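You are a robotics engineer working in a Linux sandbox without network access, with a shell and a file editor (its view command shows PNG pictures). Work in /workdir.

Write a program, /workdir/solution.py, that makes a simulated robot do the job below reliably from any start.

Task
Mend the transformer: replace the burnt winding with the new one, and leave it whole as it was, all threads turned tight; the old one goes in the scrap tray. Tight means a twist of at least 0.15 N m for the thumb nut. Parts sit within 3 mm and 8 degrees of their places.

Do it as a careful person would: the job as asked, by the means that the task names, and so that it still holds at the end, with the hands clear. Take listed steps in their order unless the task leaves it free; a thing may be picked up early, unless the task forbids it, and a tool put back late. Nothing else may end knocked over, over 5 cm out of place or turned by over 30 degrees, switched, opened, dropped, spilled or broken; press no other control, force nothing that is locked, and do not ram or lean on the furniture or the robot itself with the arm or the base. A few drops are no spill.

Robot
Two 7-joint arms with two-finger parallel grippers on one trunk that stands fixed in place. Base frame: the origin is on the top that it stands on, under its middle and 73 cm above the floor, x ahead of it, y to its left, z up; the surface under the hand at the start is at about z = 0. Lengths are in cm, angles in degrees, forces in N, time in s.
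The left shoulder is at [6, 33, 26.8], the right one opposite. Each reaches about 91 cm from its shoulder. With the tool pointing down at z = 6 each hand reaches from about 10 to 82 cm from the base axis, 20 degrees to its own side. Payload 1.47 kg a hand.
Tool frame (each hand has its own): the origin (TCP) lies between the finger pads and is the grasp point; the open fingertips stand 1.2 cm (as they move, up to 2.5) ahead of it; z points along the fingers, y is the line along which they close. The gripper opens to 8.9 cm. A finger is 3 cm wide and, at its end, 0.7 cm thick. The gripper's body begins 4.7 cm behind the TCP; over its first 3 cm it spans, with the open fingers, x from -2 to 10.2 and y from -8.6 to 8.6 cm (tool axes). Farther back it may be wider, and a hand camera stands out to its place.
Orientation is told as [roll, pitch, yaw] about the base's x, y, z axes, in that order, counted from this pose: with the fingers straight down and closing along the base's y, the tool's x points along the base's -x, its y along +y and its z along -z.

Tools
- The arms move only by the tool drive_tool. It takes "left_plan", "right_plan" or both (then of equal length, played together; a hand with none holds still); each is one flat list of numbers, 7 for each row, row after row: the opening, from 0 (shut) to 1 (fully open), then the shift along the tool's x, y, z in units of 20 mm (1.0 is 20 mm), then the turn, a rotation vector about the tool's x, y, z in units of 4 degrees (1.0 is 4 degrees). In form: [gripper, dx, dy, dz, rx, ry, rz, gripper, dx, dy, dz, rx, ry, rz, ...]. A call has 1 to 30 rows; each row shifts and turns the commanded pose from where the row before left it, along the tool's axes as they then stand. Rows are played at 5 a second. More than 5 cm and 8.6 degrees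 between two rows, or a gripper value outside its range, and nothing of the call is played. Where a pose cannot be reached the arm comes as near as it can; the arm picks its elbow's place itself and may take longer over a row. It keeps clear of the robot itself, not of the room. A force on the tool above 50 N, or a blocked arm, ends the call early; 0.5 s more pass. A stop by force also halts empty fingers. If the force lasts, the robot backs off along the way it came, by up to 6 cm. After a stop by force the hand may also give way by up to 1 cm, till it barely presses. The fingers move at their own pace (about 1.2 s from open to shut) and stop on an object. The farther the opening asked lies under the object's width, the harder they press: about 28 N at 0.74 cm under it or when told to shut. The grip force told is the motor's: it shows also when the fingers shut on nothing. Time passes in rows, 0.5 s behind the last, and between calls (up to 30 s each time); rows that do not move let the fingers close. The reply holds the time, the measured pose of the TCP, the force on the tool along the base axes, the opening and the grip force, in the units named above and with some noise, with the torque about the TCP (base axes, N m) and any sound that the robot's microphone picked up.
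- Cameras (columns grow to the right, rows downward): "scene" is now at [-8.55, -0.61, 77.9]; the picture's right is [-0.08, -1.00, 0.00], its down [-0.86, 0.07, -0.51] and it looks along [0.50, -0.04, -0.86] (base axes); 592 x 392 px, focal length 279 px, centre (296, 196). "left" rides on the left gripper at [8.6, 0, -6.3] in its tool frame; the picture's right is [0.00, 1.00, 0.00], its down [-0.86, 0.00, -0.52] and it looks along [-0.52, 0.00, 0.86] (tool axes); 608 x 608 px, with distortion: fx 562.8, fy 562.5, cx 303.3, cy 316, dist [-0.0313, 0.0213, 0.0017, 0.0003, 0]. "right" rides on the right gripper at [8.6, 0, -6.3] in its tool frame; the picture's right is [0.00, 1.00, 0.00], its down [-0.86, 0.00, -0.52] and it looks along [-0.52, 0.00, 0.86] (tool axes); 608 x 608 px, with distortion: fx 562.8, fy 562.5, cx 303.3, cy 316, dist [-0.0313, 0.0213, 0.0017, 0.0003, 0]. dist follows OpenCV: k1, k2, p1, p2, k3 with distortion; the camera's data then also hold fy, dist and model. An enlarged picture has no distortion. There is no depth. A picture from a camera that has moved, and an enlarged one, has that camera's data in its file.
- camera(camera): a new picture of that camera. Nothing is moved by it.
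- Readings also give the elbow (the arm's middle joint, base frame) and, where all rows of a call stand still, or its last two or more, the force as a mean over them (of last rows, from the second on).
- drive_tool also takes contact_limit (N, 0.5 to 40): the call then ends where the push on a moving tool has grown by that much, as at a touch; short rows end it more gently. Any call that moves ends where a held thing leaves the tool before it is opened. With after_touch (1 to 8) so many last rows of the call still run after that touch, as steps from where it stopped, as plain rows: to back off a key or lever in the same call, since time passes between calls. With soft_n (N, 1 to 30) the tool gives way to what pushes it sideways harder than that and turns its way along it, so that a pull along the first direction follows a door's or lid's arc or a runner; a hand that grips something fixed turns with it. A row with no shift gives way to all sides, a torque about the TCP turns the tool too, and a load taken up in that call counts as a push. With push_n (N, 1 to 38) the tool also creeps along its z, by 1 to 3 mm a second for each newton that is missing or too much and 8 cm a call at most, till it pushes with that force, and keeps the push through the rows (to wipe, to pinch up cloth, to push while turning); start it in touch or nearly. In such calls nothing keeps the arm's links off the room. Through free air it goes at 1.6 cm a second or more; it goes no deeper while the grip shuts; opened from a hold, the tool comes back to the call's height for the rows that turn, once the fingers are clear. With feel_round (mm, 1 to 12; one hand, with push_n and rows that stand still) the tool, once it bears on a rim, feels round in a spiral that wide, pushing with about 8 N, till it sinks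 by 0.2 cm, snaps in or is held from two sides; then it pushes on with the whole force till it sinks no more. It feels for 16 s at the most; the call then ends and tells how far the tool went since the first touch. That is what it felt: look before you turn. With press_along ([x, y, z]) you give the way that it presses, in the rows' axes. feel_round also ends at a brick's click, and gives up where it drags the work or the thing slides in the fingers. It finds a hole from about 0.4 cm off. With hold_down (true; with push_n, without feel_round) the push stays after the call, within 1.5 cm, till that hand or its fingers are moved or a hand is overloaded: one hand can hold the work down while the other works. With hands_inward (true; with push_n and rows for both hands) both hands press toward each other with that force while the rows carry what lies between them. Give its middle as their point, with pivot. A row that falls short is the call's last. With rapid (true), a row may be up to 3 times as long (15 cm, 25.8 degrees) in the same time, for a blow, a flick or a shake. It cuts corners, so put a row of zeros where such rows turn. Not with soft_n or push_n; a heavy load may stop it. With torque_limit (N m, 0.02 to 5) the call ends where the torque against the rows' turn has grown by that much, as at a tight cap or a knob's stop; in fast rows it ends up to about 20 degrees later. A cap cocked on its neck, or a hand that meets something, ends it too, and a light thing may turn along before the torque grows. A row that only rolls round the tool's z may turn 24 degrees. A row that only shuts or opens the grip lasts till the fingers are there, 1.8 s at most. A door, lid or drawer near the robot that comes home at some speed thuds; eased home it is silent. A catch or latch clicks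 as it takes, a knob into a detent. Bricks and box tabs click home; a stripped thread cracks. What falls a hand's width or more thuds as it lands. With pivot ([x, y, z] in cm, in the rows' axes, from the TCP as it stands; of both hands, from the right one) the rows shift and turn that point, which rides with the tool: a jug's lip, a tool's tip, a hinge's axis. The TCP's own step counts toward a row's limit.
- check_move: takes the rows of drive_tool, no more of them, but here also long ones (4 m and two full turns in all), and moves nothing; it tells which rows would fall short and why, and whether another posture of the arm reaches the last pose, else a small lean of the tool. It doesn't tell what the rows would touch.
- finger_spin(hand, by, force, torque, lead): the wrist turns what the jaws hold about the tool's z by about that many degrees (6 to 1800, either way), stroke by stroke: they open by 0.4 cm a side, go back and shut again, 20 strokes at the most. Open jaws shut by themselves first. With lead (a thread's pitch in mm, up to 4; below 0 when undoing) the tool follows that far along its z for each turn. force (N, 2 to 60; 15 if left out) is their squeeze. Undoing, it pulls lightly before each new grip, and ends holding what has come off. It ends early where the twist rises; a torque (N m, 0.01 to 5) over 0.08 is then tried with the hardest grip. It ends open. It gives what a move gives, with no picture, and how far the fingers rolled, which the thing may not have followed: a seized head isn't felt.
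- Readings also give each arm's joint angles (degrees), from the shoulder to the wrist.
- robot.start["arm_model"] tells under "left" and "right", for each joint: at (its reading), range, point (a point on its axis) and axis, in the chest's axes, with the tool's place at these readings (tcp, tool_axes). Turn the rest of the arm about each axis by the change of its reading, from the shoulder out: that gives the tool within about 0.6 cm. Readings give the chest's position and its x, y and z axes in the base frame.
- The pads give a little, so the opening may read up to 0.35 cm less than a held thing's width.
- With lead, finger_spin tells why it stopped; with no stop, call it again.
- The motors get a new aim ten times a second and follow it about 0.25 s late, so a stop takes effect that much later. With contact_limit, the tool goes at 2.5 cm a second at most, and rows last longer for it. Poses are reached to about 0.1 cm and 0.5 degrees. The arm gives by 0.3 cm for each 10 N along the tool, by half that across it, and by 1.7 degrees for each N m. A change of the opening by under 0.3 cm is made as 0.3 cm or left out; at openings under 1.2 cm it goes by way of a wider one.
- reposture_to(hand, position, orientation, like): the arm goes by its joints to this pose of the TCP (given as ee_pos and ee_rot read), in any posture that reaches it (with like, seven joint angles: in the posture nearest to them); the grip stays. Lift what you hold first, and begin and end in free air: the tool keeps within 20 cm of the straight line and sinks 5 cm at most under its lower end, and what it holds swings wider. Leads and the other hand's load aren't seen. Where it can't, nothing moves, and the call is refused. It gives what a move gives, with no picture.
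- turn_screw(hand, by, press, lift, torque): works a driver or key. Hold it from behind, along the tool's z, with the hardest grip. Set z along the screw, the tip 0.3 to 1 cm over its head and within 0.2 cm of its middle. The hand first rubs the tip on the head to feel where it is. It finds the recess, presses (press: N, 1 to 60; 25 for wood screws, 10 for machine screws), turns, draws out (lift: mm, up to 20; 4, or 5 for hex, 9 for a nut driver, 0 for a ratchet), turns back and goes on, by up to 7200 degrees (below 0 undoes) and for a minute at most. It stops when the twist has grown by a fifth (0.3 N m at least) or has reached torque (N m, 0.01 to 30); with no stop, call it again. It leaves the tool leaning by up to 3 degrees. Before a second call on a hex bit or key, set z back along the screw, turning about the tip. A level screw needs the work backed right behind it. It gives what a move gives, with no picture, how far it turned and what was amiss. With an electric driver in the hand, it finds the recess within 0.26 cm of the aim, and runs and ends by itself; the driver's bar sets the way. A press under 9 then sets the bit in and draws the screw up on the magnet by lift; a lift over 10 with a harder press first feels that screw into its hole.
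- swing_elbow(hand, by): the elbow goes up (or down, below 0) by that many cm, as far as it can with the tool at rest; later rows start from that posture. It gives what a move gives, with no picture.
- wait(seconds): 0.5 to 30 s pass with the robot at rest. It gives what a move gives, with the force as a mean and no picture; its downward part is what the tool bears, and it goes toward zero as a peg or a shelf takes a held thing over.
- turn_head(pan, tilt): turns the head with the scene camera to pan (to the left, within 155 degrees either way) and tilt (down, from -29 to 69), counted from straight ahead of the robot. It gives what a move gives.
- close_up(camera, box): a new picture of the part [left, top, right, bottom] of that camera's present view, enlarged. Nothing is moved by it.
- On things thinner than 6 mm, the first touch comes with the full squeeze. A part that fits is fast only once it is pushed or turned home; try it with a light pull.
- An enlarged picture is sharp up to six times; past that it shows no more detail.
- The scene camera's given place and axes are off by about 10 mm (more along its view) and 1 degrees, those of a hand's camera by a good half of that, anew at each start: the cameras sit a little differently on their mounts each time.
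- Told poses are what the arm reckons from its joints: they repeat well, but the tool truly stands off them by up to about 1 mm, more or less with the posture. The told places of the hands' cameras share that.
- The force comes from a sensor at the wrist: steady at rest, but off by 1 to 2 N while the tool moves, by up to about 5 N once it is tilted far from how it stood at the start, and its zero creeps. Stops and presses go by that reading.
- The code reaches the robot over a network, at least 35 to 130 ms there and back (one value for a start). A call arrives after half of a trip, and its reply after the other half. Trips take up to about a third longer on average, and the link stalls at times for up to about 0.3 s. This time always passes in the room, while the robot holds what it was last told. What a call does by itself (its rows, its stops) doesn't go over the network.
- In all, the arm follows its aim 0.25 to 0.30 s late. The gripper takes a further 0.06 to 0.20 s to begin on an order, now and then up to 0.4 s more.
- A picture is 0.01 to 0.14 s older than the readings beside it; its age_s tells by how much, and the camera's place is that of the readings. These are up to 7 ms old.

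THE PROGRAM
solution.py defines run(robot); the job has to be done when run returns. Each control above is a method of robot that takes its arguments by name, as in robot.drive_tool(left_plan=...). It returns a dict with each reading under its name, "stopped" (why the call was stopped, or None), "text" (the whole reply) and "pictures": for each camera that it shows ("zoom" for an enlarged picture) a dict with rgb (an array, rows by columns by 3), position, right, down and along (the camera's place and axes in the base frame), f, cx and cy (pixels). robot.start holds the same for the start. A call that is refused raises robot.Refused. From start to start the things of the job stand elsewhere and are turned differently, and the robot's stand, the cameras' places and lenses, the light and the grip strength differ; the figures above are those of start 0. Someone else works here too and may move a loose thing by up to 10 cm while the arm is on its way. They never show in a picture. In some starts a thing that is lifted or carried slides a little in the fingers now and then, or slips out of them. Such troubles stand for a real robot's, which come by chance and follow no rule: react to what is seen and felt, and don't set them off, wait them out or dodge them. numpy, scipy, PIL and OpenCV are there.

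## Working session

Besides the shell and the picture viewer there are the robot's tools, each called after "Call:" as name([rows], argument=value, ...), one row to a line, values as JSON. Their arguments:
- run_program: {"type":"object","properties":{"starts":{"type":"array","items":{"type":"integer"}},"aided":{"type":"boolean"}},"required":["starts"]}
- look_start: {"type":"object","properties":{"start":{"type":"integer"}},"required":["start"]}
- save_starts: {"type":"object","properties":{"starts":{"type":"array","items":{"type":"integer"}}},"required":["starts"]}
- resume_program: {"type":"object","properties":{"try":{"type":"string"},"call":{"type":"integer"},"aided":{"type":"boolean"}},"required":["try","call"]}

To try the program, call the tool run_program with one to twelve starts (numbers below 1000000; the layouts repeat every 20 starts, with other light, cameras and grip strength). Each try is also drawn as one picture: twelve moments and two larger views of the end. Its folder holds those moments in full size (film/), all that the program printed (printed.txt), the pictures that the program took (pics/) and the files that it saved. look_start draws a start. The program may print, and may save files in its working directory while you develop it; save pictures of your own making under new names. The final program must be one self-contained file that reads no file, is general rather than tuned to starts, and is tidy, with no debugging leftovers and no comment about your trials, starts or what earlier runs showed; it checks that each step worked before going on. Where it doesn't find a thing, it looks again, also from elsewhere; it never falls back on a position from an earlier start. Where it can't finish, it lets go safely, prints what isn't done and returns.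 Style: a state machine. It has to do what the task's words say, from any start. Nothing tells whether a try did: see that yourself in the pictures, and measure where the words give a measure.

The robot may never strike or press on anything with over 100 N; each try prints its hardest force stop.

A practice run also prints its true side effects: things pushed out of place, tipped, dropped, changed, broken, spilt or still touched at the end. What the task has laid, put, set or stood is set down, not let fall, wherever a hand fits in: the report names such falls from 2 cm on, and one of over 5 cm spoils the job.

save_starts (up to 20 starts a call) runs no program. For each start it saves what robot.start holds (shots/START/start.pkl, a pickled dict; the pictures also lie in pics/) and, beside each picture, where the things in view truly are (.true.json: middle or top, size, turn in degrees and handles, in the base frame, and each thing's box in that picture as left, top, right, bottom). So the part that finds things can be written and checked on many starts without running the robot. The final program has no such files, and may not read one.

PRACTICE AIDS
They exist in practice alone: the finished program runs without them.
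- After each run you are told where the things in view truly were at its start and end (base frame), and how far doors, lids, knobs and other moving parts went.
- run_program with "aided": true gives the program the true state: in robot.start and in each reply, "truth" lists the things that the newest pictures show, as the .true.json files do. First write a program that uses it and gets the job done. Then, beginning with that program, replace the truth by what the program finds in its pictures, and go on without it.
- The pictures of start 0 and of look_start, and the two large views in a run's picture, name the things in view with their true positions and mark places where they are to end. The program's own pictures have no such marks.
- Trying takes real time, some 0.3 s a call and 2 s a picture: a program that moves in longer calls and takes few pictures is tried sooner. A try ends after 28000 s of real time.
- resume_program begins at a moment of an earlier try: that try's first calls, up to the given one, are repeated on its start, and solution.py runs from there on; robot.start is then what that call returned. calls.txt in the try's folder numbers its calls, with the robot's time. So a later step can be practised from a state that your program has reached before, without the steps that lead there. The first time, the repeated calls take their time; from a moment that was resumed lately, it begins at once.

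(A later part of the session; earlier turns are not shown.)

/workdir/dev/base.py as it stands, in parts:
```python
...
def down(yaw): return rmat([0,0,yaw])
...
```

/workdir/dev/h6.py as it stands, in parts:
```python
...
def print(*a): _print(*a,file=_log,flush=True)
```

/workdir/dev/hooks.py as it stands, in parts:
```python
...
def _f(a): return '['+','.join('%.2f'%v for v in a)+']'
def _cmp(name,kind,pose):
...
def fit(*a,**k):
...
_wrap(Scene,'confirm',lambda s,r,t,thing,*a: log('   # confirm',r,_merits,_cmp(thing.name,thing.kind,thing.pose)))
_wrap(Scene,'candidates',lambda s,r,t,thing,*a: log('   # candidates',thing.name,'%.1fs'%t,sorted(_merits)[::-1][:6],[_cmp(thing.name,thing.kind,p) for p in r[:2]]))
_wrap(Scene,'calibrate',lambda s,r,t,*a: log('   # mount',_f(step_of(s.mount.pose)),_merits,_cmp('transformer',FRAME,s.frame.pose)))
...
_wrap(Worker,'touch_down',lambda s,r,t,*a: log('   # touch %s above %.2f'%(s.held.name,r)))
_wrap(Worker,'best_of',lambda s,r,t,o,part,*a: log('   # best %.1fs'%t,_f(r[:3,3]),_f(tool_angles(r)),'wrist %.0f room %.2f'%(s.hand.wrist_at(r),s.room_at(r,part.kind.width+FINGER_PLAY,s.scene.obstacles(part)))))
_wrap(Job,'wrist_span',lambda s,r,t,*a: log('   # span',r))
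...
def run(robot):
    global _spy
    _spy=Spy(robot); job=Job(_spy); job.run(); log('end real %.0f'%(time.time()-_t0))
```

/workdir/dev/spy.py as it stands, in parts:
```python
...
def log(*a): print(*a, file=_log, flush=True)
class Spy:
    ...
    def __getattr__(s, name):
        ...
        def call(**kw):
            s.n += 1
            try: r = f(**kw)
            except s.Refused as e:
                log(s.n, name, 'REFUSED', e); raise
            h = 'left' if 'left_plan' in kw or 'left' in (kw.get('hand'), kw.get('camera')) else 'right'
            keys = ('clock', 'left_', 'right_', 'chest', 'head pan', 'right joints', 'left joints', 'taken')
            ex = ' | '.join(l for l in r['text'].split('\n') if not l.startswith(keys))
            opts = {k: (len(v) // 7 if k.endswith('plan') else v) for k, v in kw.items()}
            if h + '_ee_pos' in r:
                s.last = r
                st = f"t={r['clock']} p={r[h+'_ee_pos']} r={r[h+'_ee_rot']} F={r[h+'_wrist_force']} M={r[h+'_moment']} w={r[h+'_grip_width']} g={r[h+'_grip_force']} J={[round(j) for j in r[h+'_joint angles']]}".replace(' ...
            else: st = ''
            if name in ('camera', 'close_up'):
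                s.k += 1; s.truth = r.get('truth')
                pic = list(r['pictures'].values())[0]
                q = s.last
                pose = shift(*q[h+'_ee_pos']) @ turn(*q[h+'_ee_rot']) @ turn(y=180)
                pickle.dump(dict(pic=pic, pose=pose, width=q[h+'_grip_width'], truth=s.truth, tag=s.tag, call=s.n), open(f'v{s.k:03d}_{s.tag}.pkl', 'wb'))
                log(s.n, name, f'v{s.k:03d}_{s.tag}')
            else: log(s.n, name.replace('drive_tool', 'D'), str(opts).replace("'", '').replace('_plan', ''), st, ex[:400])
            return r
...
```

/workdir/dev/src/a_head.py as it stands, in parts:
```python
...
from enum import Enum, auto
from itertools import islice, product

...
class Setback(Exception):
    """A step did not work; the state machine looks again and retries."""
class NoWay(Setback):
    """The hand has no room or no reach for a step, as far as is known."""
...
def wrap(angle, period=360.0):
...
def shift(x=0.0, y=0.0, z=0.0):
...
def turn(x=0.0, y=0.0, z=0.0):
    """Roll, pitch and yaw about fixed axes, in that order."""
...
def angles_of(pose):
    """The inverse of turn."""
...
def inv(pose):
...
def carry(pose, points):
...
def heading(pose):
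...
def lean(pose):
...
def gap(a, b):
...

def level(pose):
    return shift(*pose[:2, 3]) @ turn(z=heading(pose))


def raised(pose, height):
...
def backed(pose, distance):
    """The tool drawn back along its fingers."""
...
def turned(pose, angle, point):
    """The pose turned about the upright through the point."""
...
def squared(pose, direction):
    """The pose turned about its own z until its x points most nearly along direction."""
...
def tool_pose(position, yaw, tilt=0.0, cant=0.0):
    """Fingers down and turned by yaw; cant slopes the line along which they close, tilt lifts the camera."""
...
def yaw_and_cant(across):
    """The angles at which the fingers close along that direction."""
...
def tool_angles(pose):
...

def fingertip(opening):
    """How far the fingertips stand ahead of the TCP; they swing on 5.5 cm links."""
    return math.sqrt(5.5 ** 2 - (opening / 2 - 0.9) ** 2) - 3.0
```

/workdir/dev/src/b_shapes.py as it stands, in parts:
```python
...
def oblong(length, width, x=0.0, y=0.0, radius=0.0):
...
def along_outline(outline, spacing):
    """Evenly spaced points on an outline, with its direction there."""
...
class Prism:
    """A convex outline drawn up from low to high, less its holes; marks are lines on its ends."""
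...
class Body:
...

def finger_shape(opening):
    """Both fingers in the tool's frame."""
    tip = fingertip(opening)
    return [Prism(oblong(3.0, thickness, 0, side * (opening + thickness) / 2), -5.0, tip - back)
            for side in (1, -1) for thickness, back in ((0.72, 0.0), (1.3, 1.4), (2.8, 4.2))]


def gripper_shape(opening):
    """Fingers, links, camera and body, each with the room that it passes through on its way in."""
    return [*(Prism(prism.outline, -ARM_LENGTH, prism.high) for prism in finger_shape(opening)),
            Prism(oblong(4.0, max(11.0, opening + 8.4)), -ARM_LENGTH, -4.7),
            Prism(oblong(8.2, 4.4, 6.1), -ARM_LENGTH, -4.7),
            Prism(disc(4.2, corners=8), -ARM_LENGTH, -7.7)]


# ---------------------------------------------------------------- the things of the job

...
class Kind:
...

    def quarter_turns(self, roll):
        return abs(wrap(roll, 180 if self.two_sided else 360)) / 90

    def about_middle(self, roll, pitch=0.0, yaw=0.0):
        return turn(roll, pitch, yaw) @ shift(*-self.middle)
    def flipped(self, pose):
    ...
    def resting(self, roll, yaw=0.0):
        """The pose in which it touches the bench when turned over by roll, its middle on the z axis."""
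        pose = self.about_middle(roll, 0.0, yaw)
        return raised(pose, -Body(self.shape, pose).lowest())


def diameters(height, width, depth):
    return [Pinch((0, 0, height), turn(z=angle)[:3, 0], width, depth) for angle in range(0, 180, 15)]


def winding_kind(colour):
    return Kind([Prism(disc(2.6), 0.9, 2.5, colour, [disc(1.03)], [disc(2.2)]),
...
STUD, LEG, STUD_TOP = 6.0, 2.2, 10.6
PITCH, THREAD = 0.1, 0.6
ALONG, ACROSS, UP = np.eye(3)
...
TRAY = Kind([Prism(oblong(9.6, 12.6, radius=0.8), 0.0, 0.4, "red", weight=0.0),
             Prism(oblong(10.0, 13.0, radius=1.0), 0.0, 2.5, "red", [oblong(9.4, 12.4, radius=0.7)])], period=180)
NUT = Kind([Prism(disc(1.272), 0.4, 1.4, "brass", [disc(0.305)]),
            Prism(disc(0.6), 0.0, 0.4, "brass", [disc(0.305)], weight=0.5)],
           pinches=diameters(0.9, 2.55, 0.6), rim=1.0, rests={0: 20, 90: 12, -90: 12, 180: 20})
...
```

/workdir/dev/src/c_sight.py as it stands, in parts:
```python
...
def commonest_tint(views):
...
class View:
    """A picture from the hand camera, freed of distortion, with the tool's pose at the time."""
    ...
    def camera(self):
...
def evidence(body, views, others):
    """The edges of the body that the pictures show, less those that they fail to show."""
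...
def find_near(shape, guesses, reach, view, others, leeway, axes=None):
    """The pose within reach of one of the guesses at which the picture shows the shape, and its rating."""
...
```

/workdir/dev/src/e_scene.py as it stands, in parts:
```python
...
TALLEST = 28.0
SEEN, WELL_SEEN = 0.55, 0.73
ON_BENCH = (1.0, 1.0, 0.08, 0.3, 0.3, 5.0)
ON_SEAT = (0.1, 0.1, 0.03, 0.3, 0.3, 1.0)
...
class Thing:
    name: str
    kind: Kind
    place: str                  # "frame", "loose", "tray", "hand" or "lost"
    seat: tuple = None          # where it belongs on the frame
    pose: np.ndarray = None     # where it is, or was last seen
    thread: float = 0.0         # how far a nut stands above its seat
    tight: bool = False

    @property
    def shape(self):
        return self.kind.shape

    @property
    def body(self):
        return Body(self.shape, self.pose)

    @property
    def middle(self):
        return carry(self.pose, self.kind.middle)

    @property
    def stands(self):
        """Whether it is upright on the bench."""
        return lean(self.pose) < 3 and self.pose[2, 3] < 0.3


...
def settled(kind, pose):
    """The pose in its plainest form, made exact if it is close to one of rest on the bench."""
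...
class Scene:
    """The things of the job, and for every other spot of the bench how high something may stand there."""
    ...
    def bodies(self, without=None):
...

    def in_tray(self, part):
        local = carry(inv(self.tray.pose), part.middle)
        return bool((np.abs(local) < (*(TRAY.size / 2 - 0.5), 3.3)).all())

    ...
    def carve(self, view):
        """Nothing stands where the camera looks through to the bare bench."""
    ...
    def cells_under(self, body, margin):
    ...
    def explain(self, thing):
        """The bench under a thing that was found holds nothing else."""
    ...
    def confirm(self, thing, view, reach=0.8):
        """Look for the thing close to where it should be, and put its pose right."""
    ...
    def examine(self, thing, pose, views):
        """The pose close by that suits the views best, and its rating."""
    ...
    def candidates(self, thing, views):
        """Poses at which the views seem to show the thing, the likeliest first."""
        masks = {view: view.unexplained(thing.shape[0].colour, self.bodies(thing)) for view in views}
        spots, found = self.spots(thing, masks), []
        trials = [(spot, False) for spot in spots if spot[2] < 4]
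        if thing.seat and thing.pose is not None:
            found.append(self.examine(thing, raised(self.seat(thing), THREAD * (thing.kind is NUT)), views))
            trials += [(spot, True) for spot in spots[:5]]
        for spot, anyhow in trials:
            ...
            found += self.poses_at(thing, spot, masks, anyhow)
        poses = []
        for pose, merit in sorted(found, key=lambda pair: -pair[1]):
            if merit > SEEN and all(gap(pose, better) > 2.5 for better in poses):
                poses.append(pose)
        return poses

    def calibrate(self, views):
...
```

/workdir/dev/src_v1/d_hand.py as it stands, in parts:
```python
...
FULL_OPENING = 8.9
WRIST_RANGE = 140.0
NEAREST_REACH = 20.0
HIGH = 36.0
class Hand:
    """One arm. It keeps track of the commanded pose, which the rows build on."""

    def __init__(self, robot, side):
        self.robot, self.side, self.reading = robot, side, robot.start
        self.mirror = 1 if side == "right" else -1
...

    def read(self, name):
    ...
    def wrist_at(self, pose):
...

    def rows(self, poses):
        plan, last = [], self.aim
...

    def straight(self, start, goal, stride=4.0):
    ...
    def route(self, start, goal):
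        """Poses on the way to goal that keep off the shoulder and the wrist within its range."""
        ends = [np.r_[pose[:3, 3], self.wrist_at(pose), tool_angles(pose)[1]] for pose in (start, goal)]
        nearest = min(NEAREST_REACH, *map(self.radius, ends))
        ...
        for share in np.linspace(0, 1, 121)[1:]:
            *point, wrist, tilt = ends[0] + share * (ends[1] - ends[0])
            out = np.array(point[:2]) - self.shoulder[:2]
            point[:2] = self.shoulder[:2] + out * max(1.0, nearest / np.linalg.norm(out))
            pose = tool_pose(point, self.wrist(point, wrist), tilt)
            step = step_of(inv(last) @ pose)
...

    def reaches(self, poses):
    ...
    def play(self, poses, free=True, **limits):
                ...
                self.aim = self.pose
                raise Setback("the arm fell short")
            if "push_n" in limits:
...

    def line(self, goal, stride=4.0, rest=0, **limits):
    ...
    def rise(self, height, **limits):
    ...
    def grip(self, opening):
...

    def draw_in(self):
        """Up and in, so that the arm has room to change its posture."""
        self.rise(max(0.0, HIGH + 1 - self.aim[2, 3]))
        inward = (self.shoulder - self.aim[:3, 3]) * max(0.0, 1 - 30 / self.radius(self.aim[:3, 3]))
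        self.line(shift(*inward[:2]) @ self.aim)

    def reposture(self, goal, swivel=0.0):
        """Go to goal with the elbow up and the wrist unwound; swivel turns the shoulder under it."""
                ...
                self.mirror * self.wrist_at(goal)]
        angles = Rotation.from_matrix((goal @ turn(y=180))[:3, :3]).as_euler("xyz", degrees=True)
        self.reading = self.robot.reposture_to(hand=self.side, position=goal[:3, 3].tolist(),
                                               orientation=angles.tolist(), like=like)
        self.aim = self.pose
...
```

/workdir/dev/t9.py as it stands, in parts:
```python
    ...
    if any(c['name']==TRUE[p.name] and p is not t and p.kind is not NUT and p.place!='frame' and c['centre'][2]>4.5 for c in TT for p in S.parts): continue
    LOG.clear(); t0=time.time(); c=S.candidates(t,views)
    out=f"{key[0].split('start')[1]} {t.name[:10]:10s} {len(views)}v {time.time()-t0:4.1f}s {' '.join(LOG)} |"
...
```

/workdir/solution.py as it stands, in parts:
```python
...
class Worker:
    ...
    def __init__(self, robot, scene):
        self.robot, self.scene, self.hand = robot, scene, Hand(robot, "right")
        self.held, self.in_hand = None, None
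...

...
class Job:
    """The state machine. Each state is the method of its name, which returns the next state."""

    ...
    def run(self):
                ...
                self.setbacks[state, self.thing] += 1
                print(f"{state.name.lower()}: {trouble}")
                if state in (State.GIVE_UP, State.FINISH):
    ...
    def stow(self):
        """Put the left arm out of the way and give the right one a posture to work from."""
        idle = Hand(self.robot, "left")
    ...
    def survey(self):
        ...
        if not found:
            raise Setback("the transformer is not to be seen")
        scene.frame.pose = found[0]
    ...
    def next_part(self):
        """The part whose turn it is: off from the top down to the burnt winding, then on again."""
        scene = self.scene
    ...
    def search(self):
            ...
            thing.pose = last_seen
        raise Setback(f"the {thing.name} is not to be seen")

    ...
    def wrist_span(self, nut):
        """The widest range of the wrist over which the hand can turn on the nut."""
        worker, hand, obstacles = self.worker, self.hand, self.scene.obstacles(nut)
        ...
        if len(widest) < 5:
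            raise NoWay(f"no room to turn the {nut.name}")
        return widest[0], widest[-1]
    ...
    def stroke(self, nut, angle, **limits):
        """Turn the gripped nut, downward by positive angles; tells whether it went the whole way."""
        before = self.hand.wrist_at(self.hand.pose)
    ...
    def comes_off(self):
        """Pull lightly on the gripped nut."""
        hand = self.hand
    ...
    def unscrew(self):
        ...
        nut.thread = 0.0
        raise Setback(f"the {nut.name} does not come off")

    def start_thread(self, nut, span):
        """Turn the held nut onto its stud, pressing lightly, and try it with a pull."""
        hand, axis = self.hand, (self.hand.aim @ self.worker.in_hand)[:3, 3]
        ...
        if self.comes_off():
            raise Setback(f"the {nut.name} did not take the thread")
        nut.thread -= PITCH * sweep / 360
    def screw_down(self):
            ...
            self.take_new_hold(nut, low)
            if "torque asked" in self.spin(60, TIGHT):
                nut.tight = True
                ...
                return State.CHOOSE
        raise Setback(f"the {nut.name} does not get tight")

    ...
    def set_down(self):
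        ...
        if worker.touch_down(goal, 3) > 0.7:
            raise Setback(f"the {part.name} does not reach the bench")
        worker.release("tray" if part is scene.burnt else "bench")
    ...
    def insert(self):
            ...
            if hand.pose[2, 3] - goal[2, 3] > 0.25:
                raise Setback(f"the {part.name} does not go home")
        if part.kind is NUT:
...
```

View /tmp/z.png

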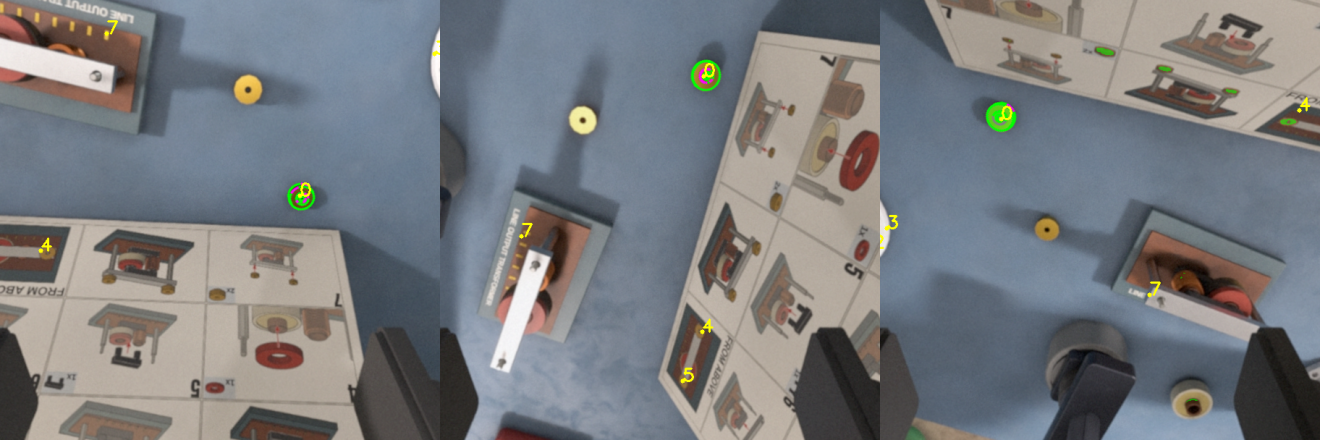

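```bash
cd /workdir && python3 - <<'E'
p='dev/src/a_head.py'; s=open(p).read()
s=s.replace("from itertools import","from functools import cached_property, lru_cache\nfrom itertools import")
s=s.replace('''def level(pose):''','''def alike(a, b, distance, angle):
    return gap(a, b) < distance and np.sum(a[:3, :3] * b[:3, :3]) > 1 + 2 * math.cos(math.radians(angle))


def level(pose):''')
s=s.replace('''def fingertip(opening):''','''def slant(pose):
    """How far the fingers are from pointing straight down."""
    return 180 - lean(pose)


def fingertip(opening):''')
open(p,'w').write(s)
p='dev/src/b_shapes.py'; s=open(p).read()
s=s.replace('''    @property
    def middle(self):''','''    @cached_property
    def middle(self):''').replace('''    @property
    def size(self):''','''    @cached_property
    def size(self):''')
s=s.replace('''        return raised(pose, -Body(self.shape, pose).lowest())
''','''        return raised(pose, -Body(self.shape, pose).lowest())

    @cached_property
    def landings(self):
        """(quarter turns from upright, degrees left to settle, pose) for each way to stand it on the bench."""
        return [(abs(wrap(roll, 180 if self.two_sided else 360)) / 90, abs(off), self.resting(roll + off))
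                for roll, play in self.rests.items() for off in sorted({0, play, -play, play / 2, -play / 2})]
''').replace('''    def quarter_turns(self, roll):
        return abs(wrap(roll, 180 if self.two_sided else 360)) / 90

''','')
s=s.replace("def finger_shape(opening):","@lru_cache(64)\ndef finger_shape(opening):").replace("def gripper_shape(opening):","@lru_cache(64)\ndef gripper_shape(opening):")
s=s.replace('''# ---------------------------------------------------------------- the things''','''@lru_cache(64)
def gripper_corners(opening):
    """The gripper's corners, each with the height that it should keep above the bench."""
    corners = np.vstack([prism.corners for prism in gripper_shape(opening)])
    return corners, np.where(corners[:, 2] > -4.0, 0.08, 0.9)


def headroom(pose, opening):
    """How much lower the gripper might go over the bare bench."""
    corners, margins = gripper_corners(opening)
    return pose[2, 3] + float((corners @ pose[2, :3] - margins).min())


# ---------------------------------------------------------------- the things''')
open(p,'w').write(s)
p='dev/src/d_hand.py'; s=open(p).read()
s=s.replace("self.wrist_at(pose), tool_angles(pose)[1]]","self.wrist_at(pose), tool_angles(pose)[1:]]").replace("*point, wrist, tilt = ends","*point, wrist, tilt, cant = ends").replace("self.wrist(point, wrist), tilt)","self.wrist(point, wrist), tilt, cant)")
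s=s.replace('''            out = np.array(point[:2]) - self.shoulder[:2]
            point[:2] = self.shoulder[:2] + out * max(1.0, nearest / np.linalg.norm(out))
''','''            point = self.within_radii(np.array(point), nearest, math.inf)
''')
s=s.replace('''    def rows(self, poses):''','''    def within_radii(self, point, least, most):
        """The nearest point at the same height that lies between these distances from the shoulder."""
        radius = self.radius(point)
        return point + (point - self.shoulder) * (1, 1, 0) * (np.clip(radius, least, most) / radius - 1)

    def rows(self, poses):''')
s=s.replace('''        inward = (self.shoulder - self.aim[:3, 3]) * max(0.0, 1 - 30 / self.radius(self.aim[:3, 3]))
        self.line(shift(*inward[:2]) @ self.aim)
''','''        self.line(shift(*self.within_radii(self.aim[:3, 3], 0, 30) - self.aim[:3, 3]) @ self.aim)
''')
s=s.replace('''        angles = Rotation.from_matrix((goal @ turn(y=180))[:3, :3]).as_euler("xyz", degrees=True)
''','').replace("orientation=angles.tolist(), like=like)","orientation=angles_of(goal @ turn(y=180)), like=like)")
s=s.replace('''    def draw_in(self):''','''    def pause(self, seconds):
        self.reading = self.robot.wait(seconds=seconds)

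    def draw_in(self):''')
s=s.replace('raise Setback("the arm fell short")','raise NoWay("the arm fell short")')
open(p,'w').write(s)
p='dev/src/e_scene.py'; s=open(p).read()
s=s.replace('''    def in_tray(self, part):''','''    def on_seat(self, part):
        """Whether the part's pose is that of its seat, within 3 mm and 6 degrees."""
        offset = inv(self.seat(part)) @ part.pose
        twist = wrap(heading(offset), part.kind.period) if part.kind.period else 0.0
        return np.abs(offset[:3, 3]).max() < 0.3 and max(lean(offset), abs(twist)) < 6

    def in_tray(self, part):''')
s=s.replace('''        """Poses at which the views seem to show the thing, the likeliest first."""''','''        """(pose, rating) wherever the views seem to show the thing, the likeliest first."""''')
s=s.replace('''        poses = []
        for pose, merit in sorted(found, key=lambda pair: -pair[1]):
            if merit > SEEN and all(gap(pose, better) > 2.5 for better in poses):
                poses.append(pose)
        return poses
''','''        return sorted((pair for pair in found if pair[1] > GLIMPSED), key=lambda pair: -pair[1])
''').replace("SEEN, WELL_SEEN = 0.55, 0.73","GLIMPSED, SEEN, FOUND, WELL_SEEN = 0.45, 0.53, 0.65, 0.73")
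open(p,'w').write(s)
E
sed -i 's/c=S.candidates(t,views)/c=[p for p,_ in S.candidates(t,views)]/' dev/t9.py dev/t10.py
cat > dev/src/f_moves.py <<'E'
# ---------------------------------------------------------------- ways to take and to put down

FINGER_PLAY, NARROW_PLAY = 1.3, 0.7
TILTS = (0, -10, -20, -29, 15, 30, 45, 60)
STEEPEST_CANT = 42.0


@dataclass
class Option:
    """A pose for the tool, what speaks against it, and the width of the part between the fingers."""
    cost: float
    pose: np.ndarray
    width: float
    play: float = FINGER_PLAY

    @property
    def opening(self):
        return self.width + self.play


def strain(tilt, cant):
    return 9 * math.sqrt(abs(tilt) + 1) + 1.5 * abs(cant)


def upright_grasp(part, yaw):
    pinch = part.kind.pinches[0]
    return tool_pose(carry(part.pose, pinch.middle), yaw) @ shift(z=pinch.depth - fingertip(pinch.width))


def plain_grasps(part):
    return [Option(0.0, upright_grasp(part, heading(part.pose) + spin), part.kind.width)
            for spin in range(0, 360, part.kind.period or 15)]


def all_grasps(part):
    """The ways to pinch a part, however it lies."""
    for pinch, sign in product(part.kind.pinches, (1, -1)):
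        yaw, cant = yaw_and_cant(sign * part.pose[:3, :3] @ pinch.across)
        depths = [pinch.depth, *(depth for depth in (0.35, 0.22, 0.1) if depth < pinch.depth)]
        for tilt in TILTS if abs(cant) < STEEPEST_CANT else ():
            centred = tool_pose(carry(part.pose, pinch.middle), yaw, tilt, cant)
            for aside, depth in product((0, -0.7, 0.7, -1.25, 1.25), depths):
                pose = centred @ shift(aside, 0, depth - fingertip(pinch.width))
                cost = strain(tilt, cant) + 8 * abs(pinch.middle[0]) + 20 * abs(aside) + 10 * (pinch.depth / depth)
                if min(headroom(pose, pinch.width), headroom(pose, pinch.width + FINGER_PLAY)) > 0:
                    yield from (Option(cost, pose, pinch.width), Option(cost + 15, pose, pinch.width, NARROW_PLAY))


def placements(kind, in_hand, width, urge):
    """(cost, the tool's pose) for standing the held part on the origin; a quarter turn off upright costs urge."""
    back = inv(in_hand)
    hanging = tool_pose((0, 0, 0), 0)
    yield 10 * urge + 500, raised(hanging, -Body(kind.shape, hanging @ in_hand).lowest())
    for quarters, unsettled, pose in kind.landings:
        tool = pose @ back
        _, tilt, cant = tool_angles(tool)
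        if min(TILTS) - 3 < tilt < max(TILTS) + 3 and abs(cant) < STEEPEST_CANT:
            fall = max(0.0, -headroom(tool, width))
            if fall < 0.3:
                yield urge * quarters + strain(tilt, cant) + 3 * unsettled + 200 * fall, tool


def held_pose(part, tool):
    """The part's pose in the tool's frame; a round one has its x along the line of the pinch."""
    in_hand = inv(tool) @ part.pose
    return in_hand if part.kind.period else squared(in_hand, ACROSS)


# ---------------------------------------------------------------- moving among the things

AMPLE_ROOM = 2.0
LEAST_ROOM = 0.2
LOOSE_TOP = 3.6
IN_FINGERS = (0.5, 0.03, 0.2, 0.5, 5.0, 0.5)


def clearance(shape, pose, obstacles):
    body = Body(shape, pose)
    corners = body.corners()
    near = obstacles[((obstacles > corners.min(0) - AMPLE_ROOM) & (obstacles < corners.max(0) + AMPLE_ROOM)).all(1)]
    return float(body.distance(near).min(initial=AMPLE_ROOM))


def room_at(option, obstacles):
    """The room beside the gripper; what lies under the fingertips is no hindrance."""
    floor = Body(finger_shape(option.width), option.pose).lowest() - 0.05
    return clearance(gripper_shape(option.opening), option.pose, obstacles[obstacles[:, 2] > floor])


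class Worker:
    """The working hand with its camera: it looks, finds its way and knows what it holds."""

    def __init__(self, robot, scene):
        self.robot, self.scene, self.hand = robot, scene, Hand(robot, "right")
        self.held = self.in_hand = self.grasp = None
        self.trusts_grip = True
        self.failed_grasps = []

    # finding a way

    def outline(self):
        """The gripper, with a box round what it holds."""
        if not self.held:
            return gripper_shape(self.hand.opening)
        corners = Body(self.held.shape, self.in_hand).corners()
        low, high = corners.min(0), corners.max(0)
        box = Prism(oblong(*(high - low)[:2], *(high + low)[:2] / 2), low[2] - 5, high[2])
        return [*gripper_shape(self.grasp.width), box]

    def path(self, goal):
        """Up, across and down to goal, no higher than need be."""
        hand, shape, obstacles = self.hand, self.outline(), self.scene.obstacles(self.held)
        height = max(hand.aim[2, 3], goal[2, 3])
        while True:
            start, end = (raised(pose, height - pose[2, 3]) for pose in (hand.aim, goal))
            across = hand.route(start, end)
            if height >= HIGH or all(min(Body(shape, pose).lowest(), clearance(shape, pose, obstacles)) > 1.2
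                                     for pose in across):
                return [*hand.straight(hand.aim, start), start, *across, end, *hand.straight(end, goal), goal]
            height = min(HIGH, height + 2)

    def can_go(self, above, pose, obstacles):
        """Whether the arm gets to the pose by way of the one above it."""
        shape = self.outline() if self.held else gripper_shape(self.hand.opening)
        heights = range(0, 24, 3) if slant(pose) > 8 else ()
        return (all(clearance(shape, raised(above, height), obstacles) > 0.3 for height in heights)
                and self.hand.reaches([*self.path(above), pose]))

    def hardship(self, option, obstacles):
        """The cost of a pose that is cramped, awkward for the arm or like one that has failed."""
        hand, pose = self.hand, option.pose
        wrist = hand.wrist_at(pose)
        if abs(wrist) > WRIST_RANGE or (room := room_at(option, obstacles)) < LEAST_ROOM:
            return math.inf
        cramped = max(0.0, NEAREST_REACH - hand.radius(carry(pose, (0, 0, -22))))
        swing = abs(wrist - hand.wrist_at(hand.aim)) + abs(wrist) * (1 + slant(pose) / 3)
        failures = sum(alike(pose, failed, 2.0, 20) for failed in self.failed_grasps)
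        return 15 * (AMPLE_ROOM - room) + 60 * max(0.0, 0.6 - room) + 10 * cramped + swing / 60 + 80 * failures

    def best_of(self, options, part, above, sequel=lambda option: 0.0):
        """The cheapest option that has room and that the arm reaches; sequel gives the cost of what follows it."""
        obstacles, unreached = self.scene.obstacles(part), []
        queue = sorted((option.cost, number, False, option) for number, option in enumerate(options))
        while queue and queue[0][0] < math.inf and len(unreached) < 50:
            cost, number, judged, option = heapq.heappop(queue)
            if not judged:
                cost += self.hardship(option, obstacles)
                heapq.heappush(queue, (cost + sequel(option) if cost < math.inf else cost, number, True, option))
            elif not any(alike(option.pose, pose, 3.0, 9) for pose in unreached):
                if self.can_go(above(option.pose), option.pose, obstacles):
                    return option
                unreached.append(option.pose)
        raise NoWay(f"no way to the place for the {part.name}")

    def safe_height(self, points):
        """The height at which fingers or a part are clear of all that is under these points."""
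        scene = self.scene
        over_frame = scene.frame.pose is not None and scene.over_frame(points, -0.5).any()
        return 1.0 + (STUD_TOP + 0.4 if over_frame else LOOSE_TOP)

    # moving

    def move(self, poses, **limits):
        arrived = self.hand.play(poses, **limits)
        self.check_hold()
        if not arrived:
            raise Setback("the hand met something")

    def travel(self, goal):
        self.move(self.path(goal))

    def nudge(self, goal):
        self.move([*self.hand.straight(self.hand.aim, goal), goal])

    def creep(self, goal, limit=6):
        self.move(self.hand.straight(self.hand.aim, goal, 0.5), contact_limit=limit)

    def touch_down(self, goal, limit):
        """Lower the held part to goal, and on until it bears; tells how high above goal that was."""
        hand = self.hand
        poses = hand.straight(hand.aim, raised(goal, 0.8), 0.5) if hand.aim[2, 3] > goal[2, 3] + 1.3 else [hand.aim]
        hand.play(poses + hand.straight(poses[-1], raised(goal, -0.6), 0.25), contact_limit=limit, free=False)
        self.check_hold()
        return hand.pose[2, 3] - goal[2, 3]

    def withdraw(self):
        """Away until the fingers and their load are clear of what is under them."""
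        hand = self.hand
        if not self.held and slant(hand.aim) > 8 and hand.aim[2, 3] < 15:
            hand.line(backed(hand.aim, 6.0), stride=1.5)
        corners = Body(self.outline(), hand.aim).corners()
        lowest = corners[:, 2].min()
        height = self.safe_height(np.vstack([corners[corners[:, 2] < lowest + 3], hand.aim[:3, 3]]))
        hand.rise(max(0.5, height - lowest), stride=1.5, rest=1)
        self.check_hold()

    # looking

    def look(self):
        picture = self.robot.camera(camera="right")["pictures"]["right"]
        view = View(picture, self.hand.pose, self.hand.width, self.scene.mount)
        if self.scene.calibrated:
            self.scene.carve(view)
        if self.held:
            self.held.pose = view.tool @ self.in_hand
        return view

    def look_round(self, point):
        """Views of the point from high up on all sides, the side that takes the least turning first."""
        hand = self.hand
        point = hand.within_radii(np.array([*point[:2], HIGH - 2]), 24, 62)
        if not self.held:
            hand.opening = FULL_OPENING
        for wrist in (-125, -45, 45, 125)[::1 if hand.wrist_at(hand.aim) < 0 else -1]:
            pose = tool_pose(point, hand.wrist(point, wrist), 8) @ shift(x=3.0)
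            if abs(hand.wrist_at(pose)) <= WRIST_RANGE and hand.reaches(self.path(pose)):
                self.travel(pose)
                yield self.look()

    def sight(self, thing, view):
        """Put the thing's pose right from the view; one that is not where it was is lost."""
        scene = self.scene
        carrier = scene.frame if thing.place == "frame" else thing
        if not scene.confirm(carrier, view):
            carrier.place = "lost"
            raise Setback(f"the {carrier.name} is not where it was")
        if thing is carrier:
            return True
        pose, merit = fit(thing.shape, scene.seat(thing), [view], scene.bodies(thing), ON_SEAT)
        thing.pose = pose if merit > SEEN else scene.seat(thing)
        return merit > SEEN

    # holding

    def approach(self, part, options, sequel=lambda option: 0.0):
        """Bring the open fingers round the part by the best of the options."""
        height = self.safe_height(part.body.corners()) - part.body.lowest()

        def above(pose):
            return backed(pose, min(12.0, max(2.0, height) / -pose[2, 2]))

        self.grasp = grasp = self.best_of(options, part, above, sequel)
        self.hand.opening = grasp.opening
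        self.travel(above(grasp.pose))
        for _ in range(3):
            before = part.pose
            self.sight(part, self.look())
            swing = heading(part.pose @ inv(before)) if part.kind.period or lean(before) % 180 > 30 else 0.0
            middle = carry(before, part.kind.middle)
            grasp.pose = shift(*part.middle - middle) @ turned(grasp.pose, swing, middle)
            self.nudge(above(grasp.pose))
            if gap(part.pose, before) < 0.5:
                break
        self.failed_grasps.append(grasp.pose)
        self.creep(grasp.pose)

    def shut_on(self, part):
        self.hand.grip(0.0)
        if abs(self.hand.width - self.grasp.width) > 0.45:
            raise Setback(f"the fingers did not get the {part.name}")

    def take(self, part, in_hand):
        self.held, self.in_hand, part.place = part, in_hand, "hand"
        self.trusts_grip, self.failed_grasps = True, []

    def check_hold(self):
        """Feel whether the part is still between the fingers."""
        hand, part = self.hand, self.held
        if not part or (abs(hand.width - self.grasp.width) < 0.5 and hand.read("grip_force") > 8):
            return
        hand.pause(1.5)
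        if hand.width < 0.5:
            self.held, part.place, part.pose = None, "lost", hand.pose
            raise Setback(f"the {part.name} slipped out")
        if abs(hand.width - self.grasp.width) > 0.5:
            self.grasp.width, self.trusts_grip = hand.width, False
            raise Setback(f"the {part.name} has turned in the fingers")

    def check_grip(self, view):
        """See how the held part sits in the fingers; tells whether it was seen there."""
        part, others = self.held, self.scene.bodies(self.held)
        starts = [part.pose, NUT.flipped(part.pose)] if part.kind is NUT else [part.pose]
        fits = [find_near(part.shape, [start], 0.5, view, others, IN_FINGERS, view.tool) for start in starts]
        if max(merit for _, merit in fits) < 0.7:
            slid = [view.tool @ shift(z=depth + 2) @ turn(y=pitch) @ shift(z=-2) @ self.in_hand
                    for depth in (0, -0.6, 0.6, 1.2) for pitch in range(-40, 41, 8)]
            fits.append(find_near(part.shape, slid, 2.0, view, others, IN_FINGERS, view.tool))
        pose, merit = max(fits, key=lambda pair: evidence(Body(part.shape, pair[0]), [view], others))
        if merit > SEEN:
            part.pose = pose
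            self.in_hand = held_pose(part, view.tool)
        return merit > SEEN

    def holds_squarely(self):
        """Whether the part is held well enough to go onto the frame."""
        kind = self.held.kind
        return (self.trusts_grip and abs(self.grasp.width - kind.width) < 0.1
                and abs(carry(self.in_hand, kind.middle)[0]) < 1.2 and slant(self.in_hand) < (8 if kind is NUT else 22))

    def release(self, place):
        part, self.held = self.held, None
        part.place, part.pose = place, self.hand.pose @ self.in_hand
        self.hand.grip(self.grasp.opening)


E
cat > dev/src/g_job.py <<'E'
# ---------------------------------------------------------------- the job

TIGHT = 0.3
SURVEY = [((26, -16, HIGH), -90, 12), ((24, 14, HIGH), -90, 12), ((32, 12, HIGH), 180, 8),
          ((34, -16, HIGH), 180, 8), ((22, -3, HIGH), -10, 5)]
PARKING = [(15, 62, HIGH + 2), (20, 78, HIGH + 2)]
PATIENCE = 24


class State(Enum):
    STOW = auto()
    SURVEY = auto()
    CALIBRATE = auto()
    CHOOSE = auto()
    SEARCH = auto()
    UNSCREW = auto()
    PICK = auto()
    SET_DOWN = auto()
    INSERT = auto()
    SCREW_DOWN = auto()
    INSPECT = auto()
    RECOVER = auto()
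    GIVE_UP = auto()
    FINISH = auto()
    DONE = auto()


class Job:
    """The state machine. Each state is the method of its name, which returns the next state."""

    def __init__(self, robot):
        self.robot, self.scene = robot, Scene()
        self.worker = Worker(robot, self.scene)
        self.hand = self.worker.hand
        self.thing = self.trouble = None
        self.views = []
        self.stowed = self.scrapped = self.inspected = False
        self.effort, self.setbacks = Counter(), Counter()

    def run(self):
        state = State.STOW
        while state is not State.DONE:
            step = state, self.thing, self.scrapped
            self.effort[step] += state not in (State.CHOOSE, State.RECOVER)
            if self.effort[step] + 2 * self.setbacks[step] > PATIENCE:
                state = State.GIVE_UP
            try:
                state = getattr(self, state.name.lower())()
            except (Setback, self.robot.Refused) as trouble:
                print(f"{state.name.lower()}: {trouble}")
                self.trouble = trouble
                self.setbacks[step] += 1
                state = {State.GIVE_UP: State.FINISH, State.FINISH: State.DONE}.get(state, State.RECOVER)

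    def setbacks_in(self, state):
        return self.setbacks[state, self.thing, self.scrapped]

    # getting ready

    def stow(self):
        """Put the left arm out of the way and give the right one a posture to work from."""
        idle = Hand(self.robot, "left", self.hand.reading)
        idle.draw_in()
        self.hand.draw_in()
        for point in PARKING:
            idle.reposture(tool_pose(point, -110), swivel=75)
        self.hand.reposture(tool_pose(*SURVEY[0]))
        self.stowed = True
        return State.CHOOSE

    def survey_views(self, attempt):
        """Views of the whole bench, from other places with each attempt."""
        aside = turn(z=140 * attempt)[:3, 0] * min(attempt, 1) * 7
        for point, yaw, tilt in SURVEY:
            pose = tool_pose(point + aside, yaw, tilt)
            if self.hand.reaches(self.worker.path(pose)):
                self.worker.travel(pose)
                yield self.worker.look()

    def survey(self):
        scene = self.scene
        self.views = list(self.survey_views(self.setbacks.total()))
        scene.mount.bench = commonest_tint(self.views)
        found = scene.candidates(scene.frame, self.views)
        if not found or found[0][1] < SEEN:
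            raise Setback("the transformer is not to be seen")
        scene.frame.pose = found[0][0]
        return State.CALIBRATE

    def calibrate(self):
        scene, worker, hand = self.scene, self.worker, self.hand
        middle = (*scene.frame.pose[:2, 3], TALLEST - 4)
        for wrist in (-130, -45, 45, 130)[::1 if hand.wrist_at(hand.aim) < 0 else -1]:
            pose = tool_pose(middle, hand.wrist(middle, wrist)) @ shift(x=-1)
            poses = [*hand.route(hand.aim, pose), pose]
            if hand.reaches(poses):
                worker.move(poses)
                self.views.append(worker.look())
        scene.calibrate(self.views)
        for view in self.views:
            scene.carve(view)
        scene.explain(scene.frame)
        return State.CHOOSE

    # deciding

    def next_part(self):
        """The part whose turn it is: off from the top down to the burnt winding, then on again."""
        scene = self.scene
        if scene.burnt.place == "frame":
            return [part for part in scene.parts if part.place == "frame"][-1]
        if scene.burnt.place != "tray":
            return scene.burnt
        return next((part for part in scene.parts[1:]
                     if part.place != "frame" or (part.kind is NUT and not part.tight)), None)

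    def choose(self):
        scene, worker = self.scene, self.worker
        if not scene.calibrated:
            return State.SURVEY if self.stowed else State.STOW
        lost = [thing for thing in (scene.frame, scene.tray, *scene.parts) if thing.place == "lost"]
        if lost:
            self.thing = lost[0]
            return State.SEARCH
        self.views, due = [], self.next_part()
        if worker.held:
            self.thing = worker.held
            ready = worker.held is due and due is not scene.burnt and worker.holds_squarely()
            return State.INSERT if ready else State.SET_DOWN
        fallen = [part for part in scene.parts if part.place == "loose" and not part.stands]
        self.thing = part = fallen[0] if fallen else due
        if not part:
            return State.INSPECT
        if part.kind is NUT and part.place == "frame":
            return State.UNSCREW if scene.burnt.place == "frame" else State.SCREW_DOWN
        return State.PICK

    # finding

    def wide_views(self, thing):
        """Batches of views that cover ever more of the bench."""
        yield self.views
        yield list(self.survey_views(self.setbacks_in(State.SEARCH)))
        centre = (self.scene.frame if thing.pose is None else thing).pose[:3, 3]
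        for bearing in (-90, 90, 0, 180):
            point = centre + 24 * turn(z=bearing + 45 * self.setbacks_in(State.SEARCH))[:3, 0]
            yield list(islice(self.worker.look_round(point), 3))

    def sightings(self, thing):
        """(pose, rating) for each place at which a look from all round shows the thing."""
        scene, visited = self.scene, []
        leads = [] if thing.pose is None else [thing.pose]
        for views in self.wide_views(thing):
            leads += [pose for pose, _ in scene.candidates(thing, views)] if views else []
            for _ in range(3):
                leads = [lead for lead in leads if all(gap(level(lead), there) > 5 for there in visited)]
                if not leads:
                    break
                visited.append(level(leads[0]))
                found = scene.candidates(thing, list(self.worker.look_round(leads[0][:3, 3])))
                if found and gap(level(found[0][0]), visited[-1]) <= 8:
                    yield found[0]
                leads = [pose for pose, merit in found if merit > SEEN] + leads
            leads = []

    def search(self):
        scene, thing = self.scene, self.thing
        best = None, SEEN
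        for sighting in self.sightings(thing):
            best = max(best, sighting, key=lambda pair: pair[1])
            if best[1] > FOUND:
                break
        if best[0] is None:
            raise Setback(f"the {thing.name} is not to be seen")
        thing.pose, thing.place = best[0], "loose"
        scene.explain(thing)
        if thing.seat and thing.kind is not NUT and scene.on_seat(thing):
            thing.place = "frame"
        elif thing is scene.burnt and self.scrapped and scene.in_tray(thing):
            thing.place = "tray"
        return State.CHOOSE

    # the nuts

    def onto_nut(self, nut, wrist):
        """The option for the fingers round a nut on its stud, at that wrist angle."""
        nut.pose[2, 3] = self.scene.seat(nut)[2, 3]
        return Option(0.0, upright_grasp(nut, self.hand.wrist(nut.pose[:3, 3], wrist)), NUT.width)

    def wrist_span(self, nut):
        """The widest range of the wrist over which the hand can turn on the nut."""
        obstacles, spans = self.scene.obstacles(nut), [[]]
        nut.pose = self.scene.seat(nut)
        for wrist in range(-135, 136, 15):
            if room_at(self.onto_nut(nut, wrist), obstacles) > 1.0:
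                spans[-1].append(wrist)
            else:
                spans.append([])
        widest = max(spans, key=len)
        for end in (0, -1):
            while widest and not self.hand.reaches(self.worker.path(self.onto_nut(nut, widest[end]).pose)):
                widest.pop(end)
        if len(widest) < 5:
            raise NoWay(f"no room to turn the {nut.name}")
        return widest[0], widest[-1]

    def stroke(self, nut, angle, **limits):
        """Turn the gripped nut, downward by positive angles; tells whether it went the whole way."""
        before = self.hand.wrist_at(self.hand.pose)
        whole = self.hand.roll(angle, free=False, **limits)
        nut.thread -= PITCH * (self.hand.wrist_at(self.hand.pose) - before) / 360
        return whole

    def take_new_hold(self, nut, wrist):
        hand = self.hand
        hand.grip(NUT.width + FINGER_PLAY)
        hand.roll(wrist - hand.wrist_at(hand.aim))
        self.worker.nudge(self.onto_nut(nut, wrist).pose)

    def comes_off(self):
        """Pull lightly on the gripped nut."""
        self.hand.rise(0.3, rest=3, free=False)
        return self.hand.read("wrist_force")[2] > -2.5

    def spin(self, by, torque):
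        hand = self.hand
        hand.reading = self.robot.finger_spin(hand=hand.side, by=by, force=45, torque=torque,
                                              lead=math.copysign(10 * PITCH, by))
        hand.aim, hand.opening = hand.pose, hand.width
        return hand.reading["stopped"] or ""

    def unscrew(self):
        worker, nut = self.worker, self.thing
        low, high = self.wrist_span(nut)
        worker.approach(nut, [self.onto_nut(nut, high)])
        if nut.thread < PITCH:
            self.spin(-45, 0.8)
            nut.thread += PITCH * 45 / 360
        while nut.thread < 2 * THREAD:
            self.take_new_hold(nut, high)
            worker.shut_on(nut)
            in_hand = held_pose(nut, self.onto_nut(nut, high).pose)
            self.stroke(nut, low - high)
            if nut.thread > THREAD - 1.5 * PITCH and self.comes_off():
                worker.take(nut, in_hand)
                nut.thread = THREAD
                worker.withdraw()
                return State.CHOOSE
        nut.thread = 0.0
        raise Setback(f"the {nut.name} does not come off")

    def start_thread(self, nut, last_wrist):
        """Turn the held nut onto its stud, pressing lightly, and try it with a pull."""
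        hand, axis = self.hand, (self.hand.aim @ self.worker.in_hand)[:3, 3]
        sweep = last_wrist - hand.wrist_at(hand.aim)
        start = raised(hand.pose, -0.12)
        hand.play([raised(turned(start, -angle, axis), -PITCH * angle / 360)
                   for angle in np.linspace(0, sweep, 2 + int(sweep / 8))], free=False)
        hand.rise(0.12, free=False)
        if self.comes_off():
            raise Setback(f"the {nut.name} did not take the thread")
        nut.thread -= PITCH * sweep / 360

    def screw_down(self):
        worker, nut = self.worker, self.thing
        low, high = self.wrist_span(nut)
        worker.approach(nut, [self.onto_nut(nut, low)])
        while nut.thread > -2 * PITCH:
            worker.shut_on(nut)
            whole = self.stroke(nut, high - low, torque_limit=0.06)
            if not whole and nut.thread < 2 * PITCH:
                break
            if not whole:
                nut.thread -= 0.1 * PITCH
            self.take_new_hold(nut, low)
        nut.thread = 0.0
        for _ in range(8):
            self.take_new_hold(nut, low)
            if "torque asked" in self.spin(60, TIGHT):
                nut.tight = True
                worker.withdraw()
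                return State.CHOOSE
        raise Setback(f"the {nut.name} does not get tight")

    # taking and placing

    def urge(self, part):
        """How much it matters that the part is put down upright."""
        return 20 if part is self.scene.burnt else 300

    def ease_out(self, part, goal):
        """Draw the gripped part out of its place; one that is caught there is let go again."""
        worker, hand = self.worker, self.hand
        start = hand.aim
        free = hand.play(hand.straight(start, goal, 0.5), contact_limit=10)
        worker.check_hold()
        if not free:
            hand.line(start, stride=0.5, contact_limit=6)
            worker.release("lost")
            worker.failed_grasps.append(start)
            if part.kind is NUT and gap(part.pose, self.scene.seat(part)) < 0.6:
                part.place = "frame"
            raise Setback(f"the {part.name} is caught")

    def pick(self):
        worker, hand, part = self.worker, self.hand, self.thing

        def putting_down(grasp):
            ways = placements(part.kind, held_pose(part, grasp.pose), grasp.width, self.urge(part))
            return min(cost for cost, _ in ways)

        seated = part.place == "frame"
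        if seated:
            part.pose = self.scene.seat(part)
        worker.approach(part, plain_grasps(part) if seated else all_grasps(part), putting_down)
        worker.shut_on(part)
        worker.take(part, held_pose(part, worker.grasp.pose))
        if seated:
            self.ease_out(part, raised(hand.aim, part.kind.rim + 0.5))
        elif not part.stands:
            backward = (slant(hand.aim) > 35) != self.setbacks_in(State.PICK) % 2
            self.ease_out(part, backed(hand.aim, 5.0) if backward else raised(hand.aim, 4.0))
        worker.withdraw()
        return State.CHOOSE

    def tray_places(self):
        return [(2 * math.hypot(x, y), self.scene.tray.pose @ shift(x, y, TRAY.shape[0].high))
                for x in (-1.5, 0, 1.5) for y in (-3, 0, 3)]

    def bench_places(self, part, wanted_room, best_radius):
        """(cost, pose) on the free bench near the frame."""
        scene, cells = self.scene, self.scene.cells[::2, ::2].reshape(-1, 3)
        taken = cKDTree(scene.obstacles(part)[:, :2])
        radii = np.linalg.norm(cells[:, :2] - self.hand.shoulder[:2], axis=1)
        costs = np.linalg.norm(cells - scene.frame.pose[:3, 3], axis=1) + 3 * np.maximum(
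            np.maximum(best_radius - radii, radii - 58), 0)
        places = []
        for yaw in (0, 90) if part.kind.period else (0,):
            pose = turn(z=heading(scene.frame.pose) + yaw)
            outline = along_outline(part.shape[0].outline, 2.0)[0] @ pose[:2, :2].T
            room = taken.query(cells[:, None, :2] + outline)[0].min(1)
            totals = costs + 8 * np.maximum(wanted_room - room, 0) + yaw / 30
            places += [(totals[k], shift(*cells[k]) @ pose) for k in np.argsort(totals)[:40] if room[k] > 2]
        return places

    def set_down_options(self, part):
        """A part that will need turning up goes where there is room for it, facing the arm."""
        worker, hand = self.worker, self.hand
        if part is self.scene.burnt:
            near = roomy = self.tray_places()
        else:
            near, roomy = self.bench_places(part, 5.0, 26), self.bench_places(part, 10.0, 44)
        for cost, tool in placements(part.kind, worker.in_hand, worker.grasp.width, self.urge(part)):
            unfinished = cost > 300
            plain = not unfinished and slant(tool) < 25
            spins = [turn(z=spin) @ tool for spin in range(0, 360, part.kind.period if plain and part.kind.period else 15)]
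            for (distance, place), spun in product(near if plain else roomy, spins):
                pose = place @ spun
                facing = 0.4 * abs(hand.wrist_at(pose)) if unfinished else 0.0
                yield Option(cost + distance + facing, pose, worker.grasp.width)

    def set_down(self):
        scene, worker, part = self.scene, self.worker, self.worker.held
        scrap = part is scene.burnt
        hover = STUD_TOP + 1.0 if scrap else LOOSE_TOP + 1.0
        goal = worker.best_of(self.set_down_options(part), part, lambda pose: raised(pose, hover)).pose
        planned = worker.in_hand
        worker.travel(raised(goal, hover))
        view = worker.look()
        seen = worker.check_grip(view)
        if not alike(planned, worker.in_hand, 1.0, 10):
            return State.CHOOSE
        goal = goal @ planned @ inv(worker.in_hand)
        if scrap:
            before = scene.tray.pose
            worker.sight(scene.tray, view)
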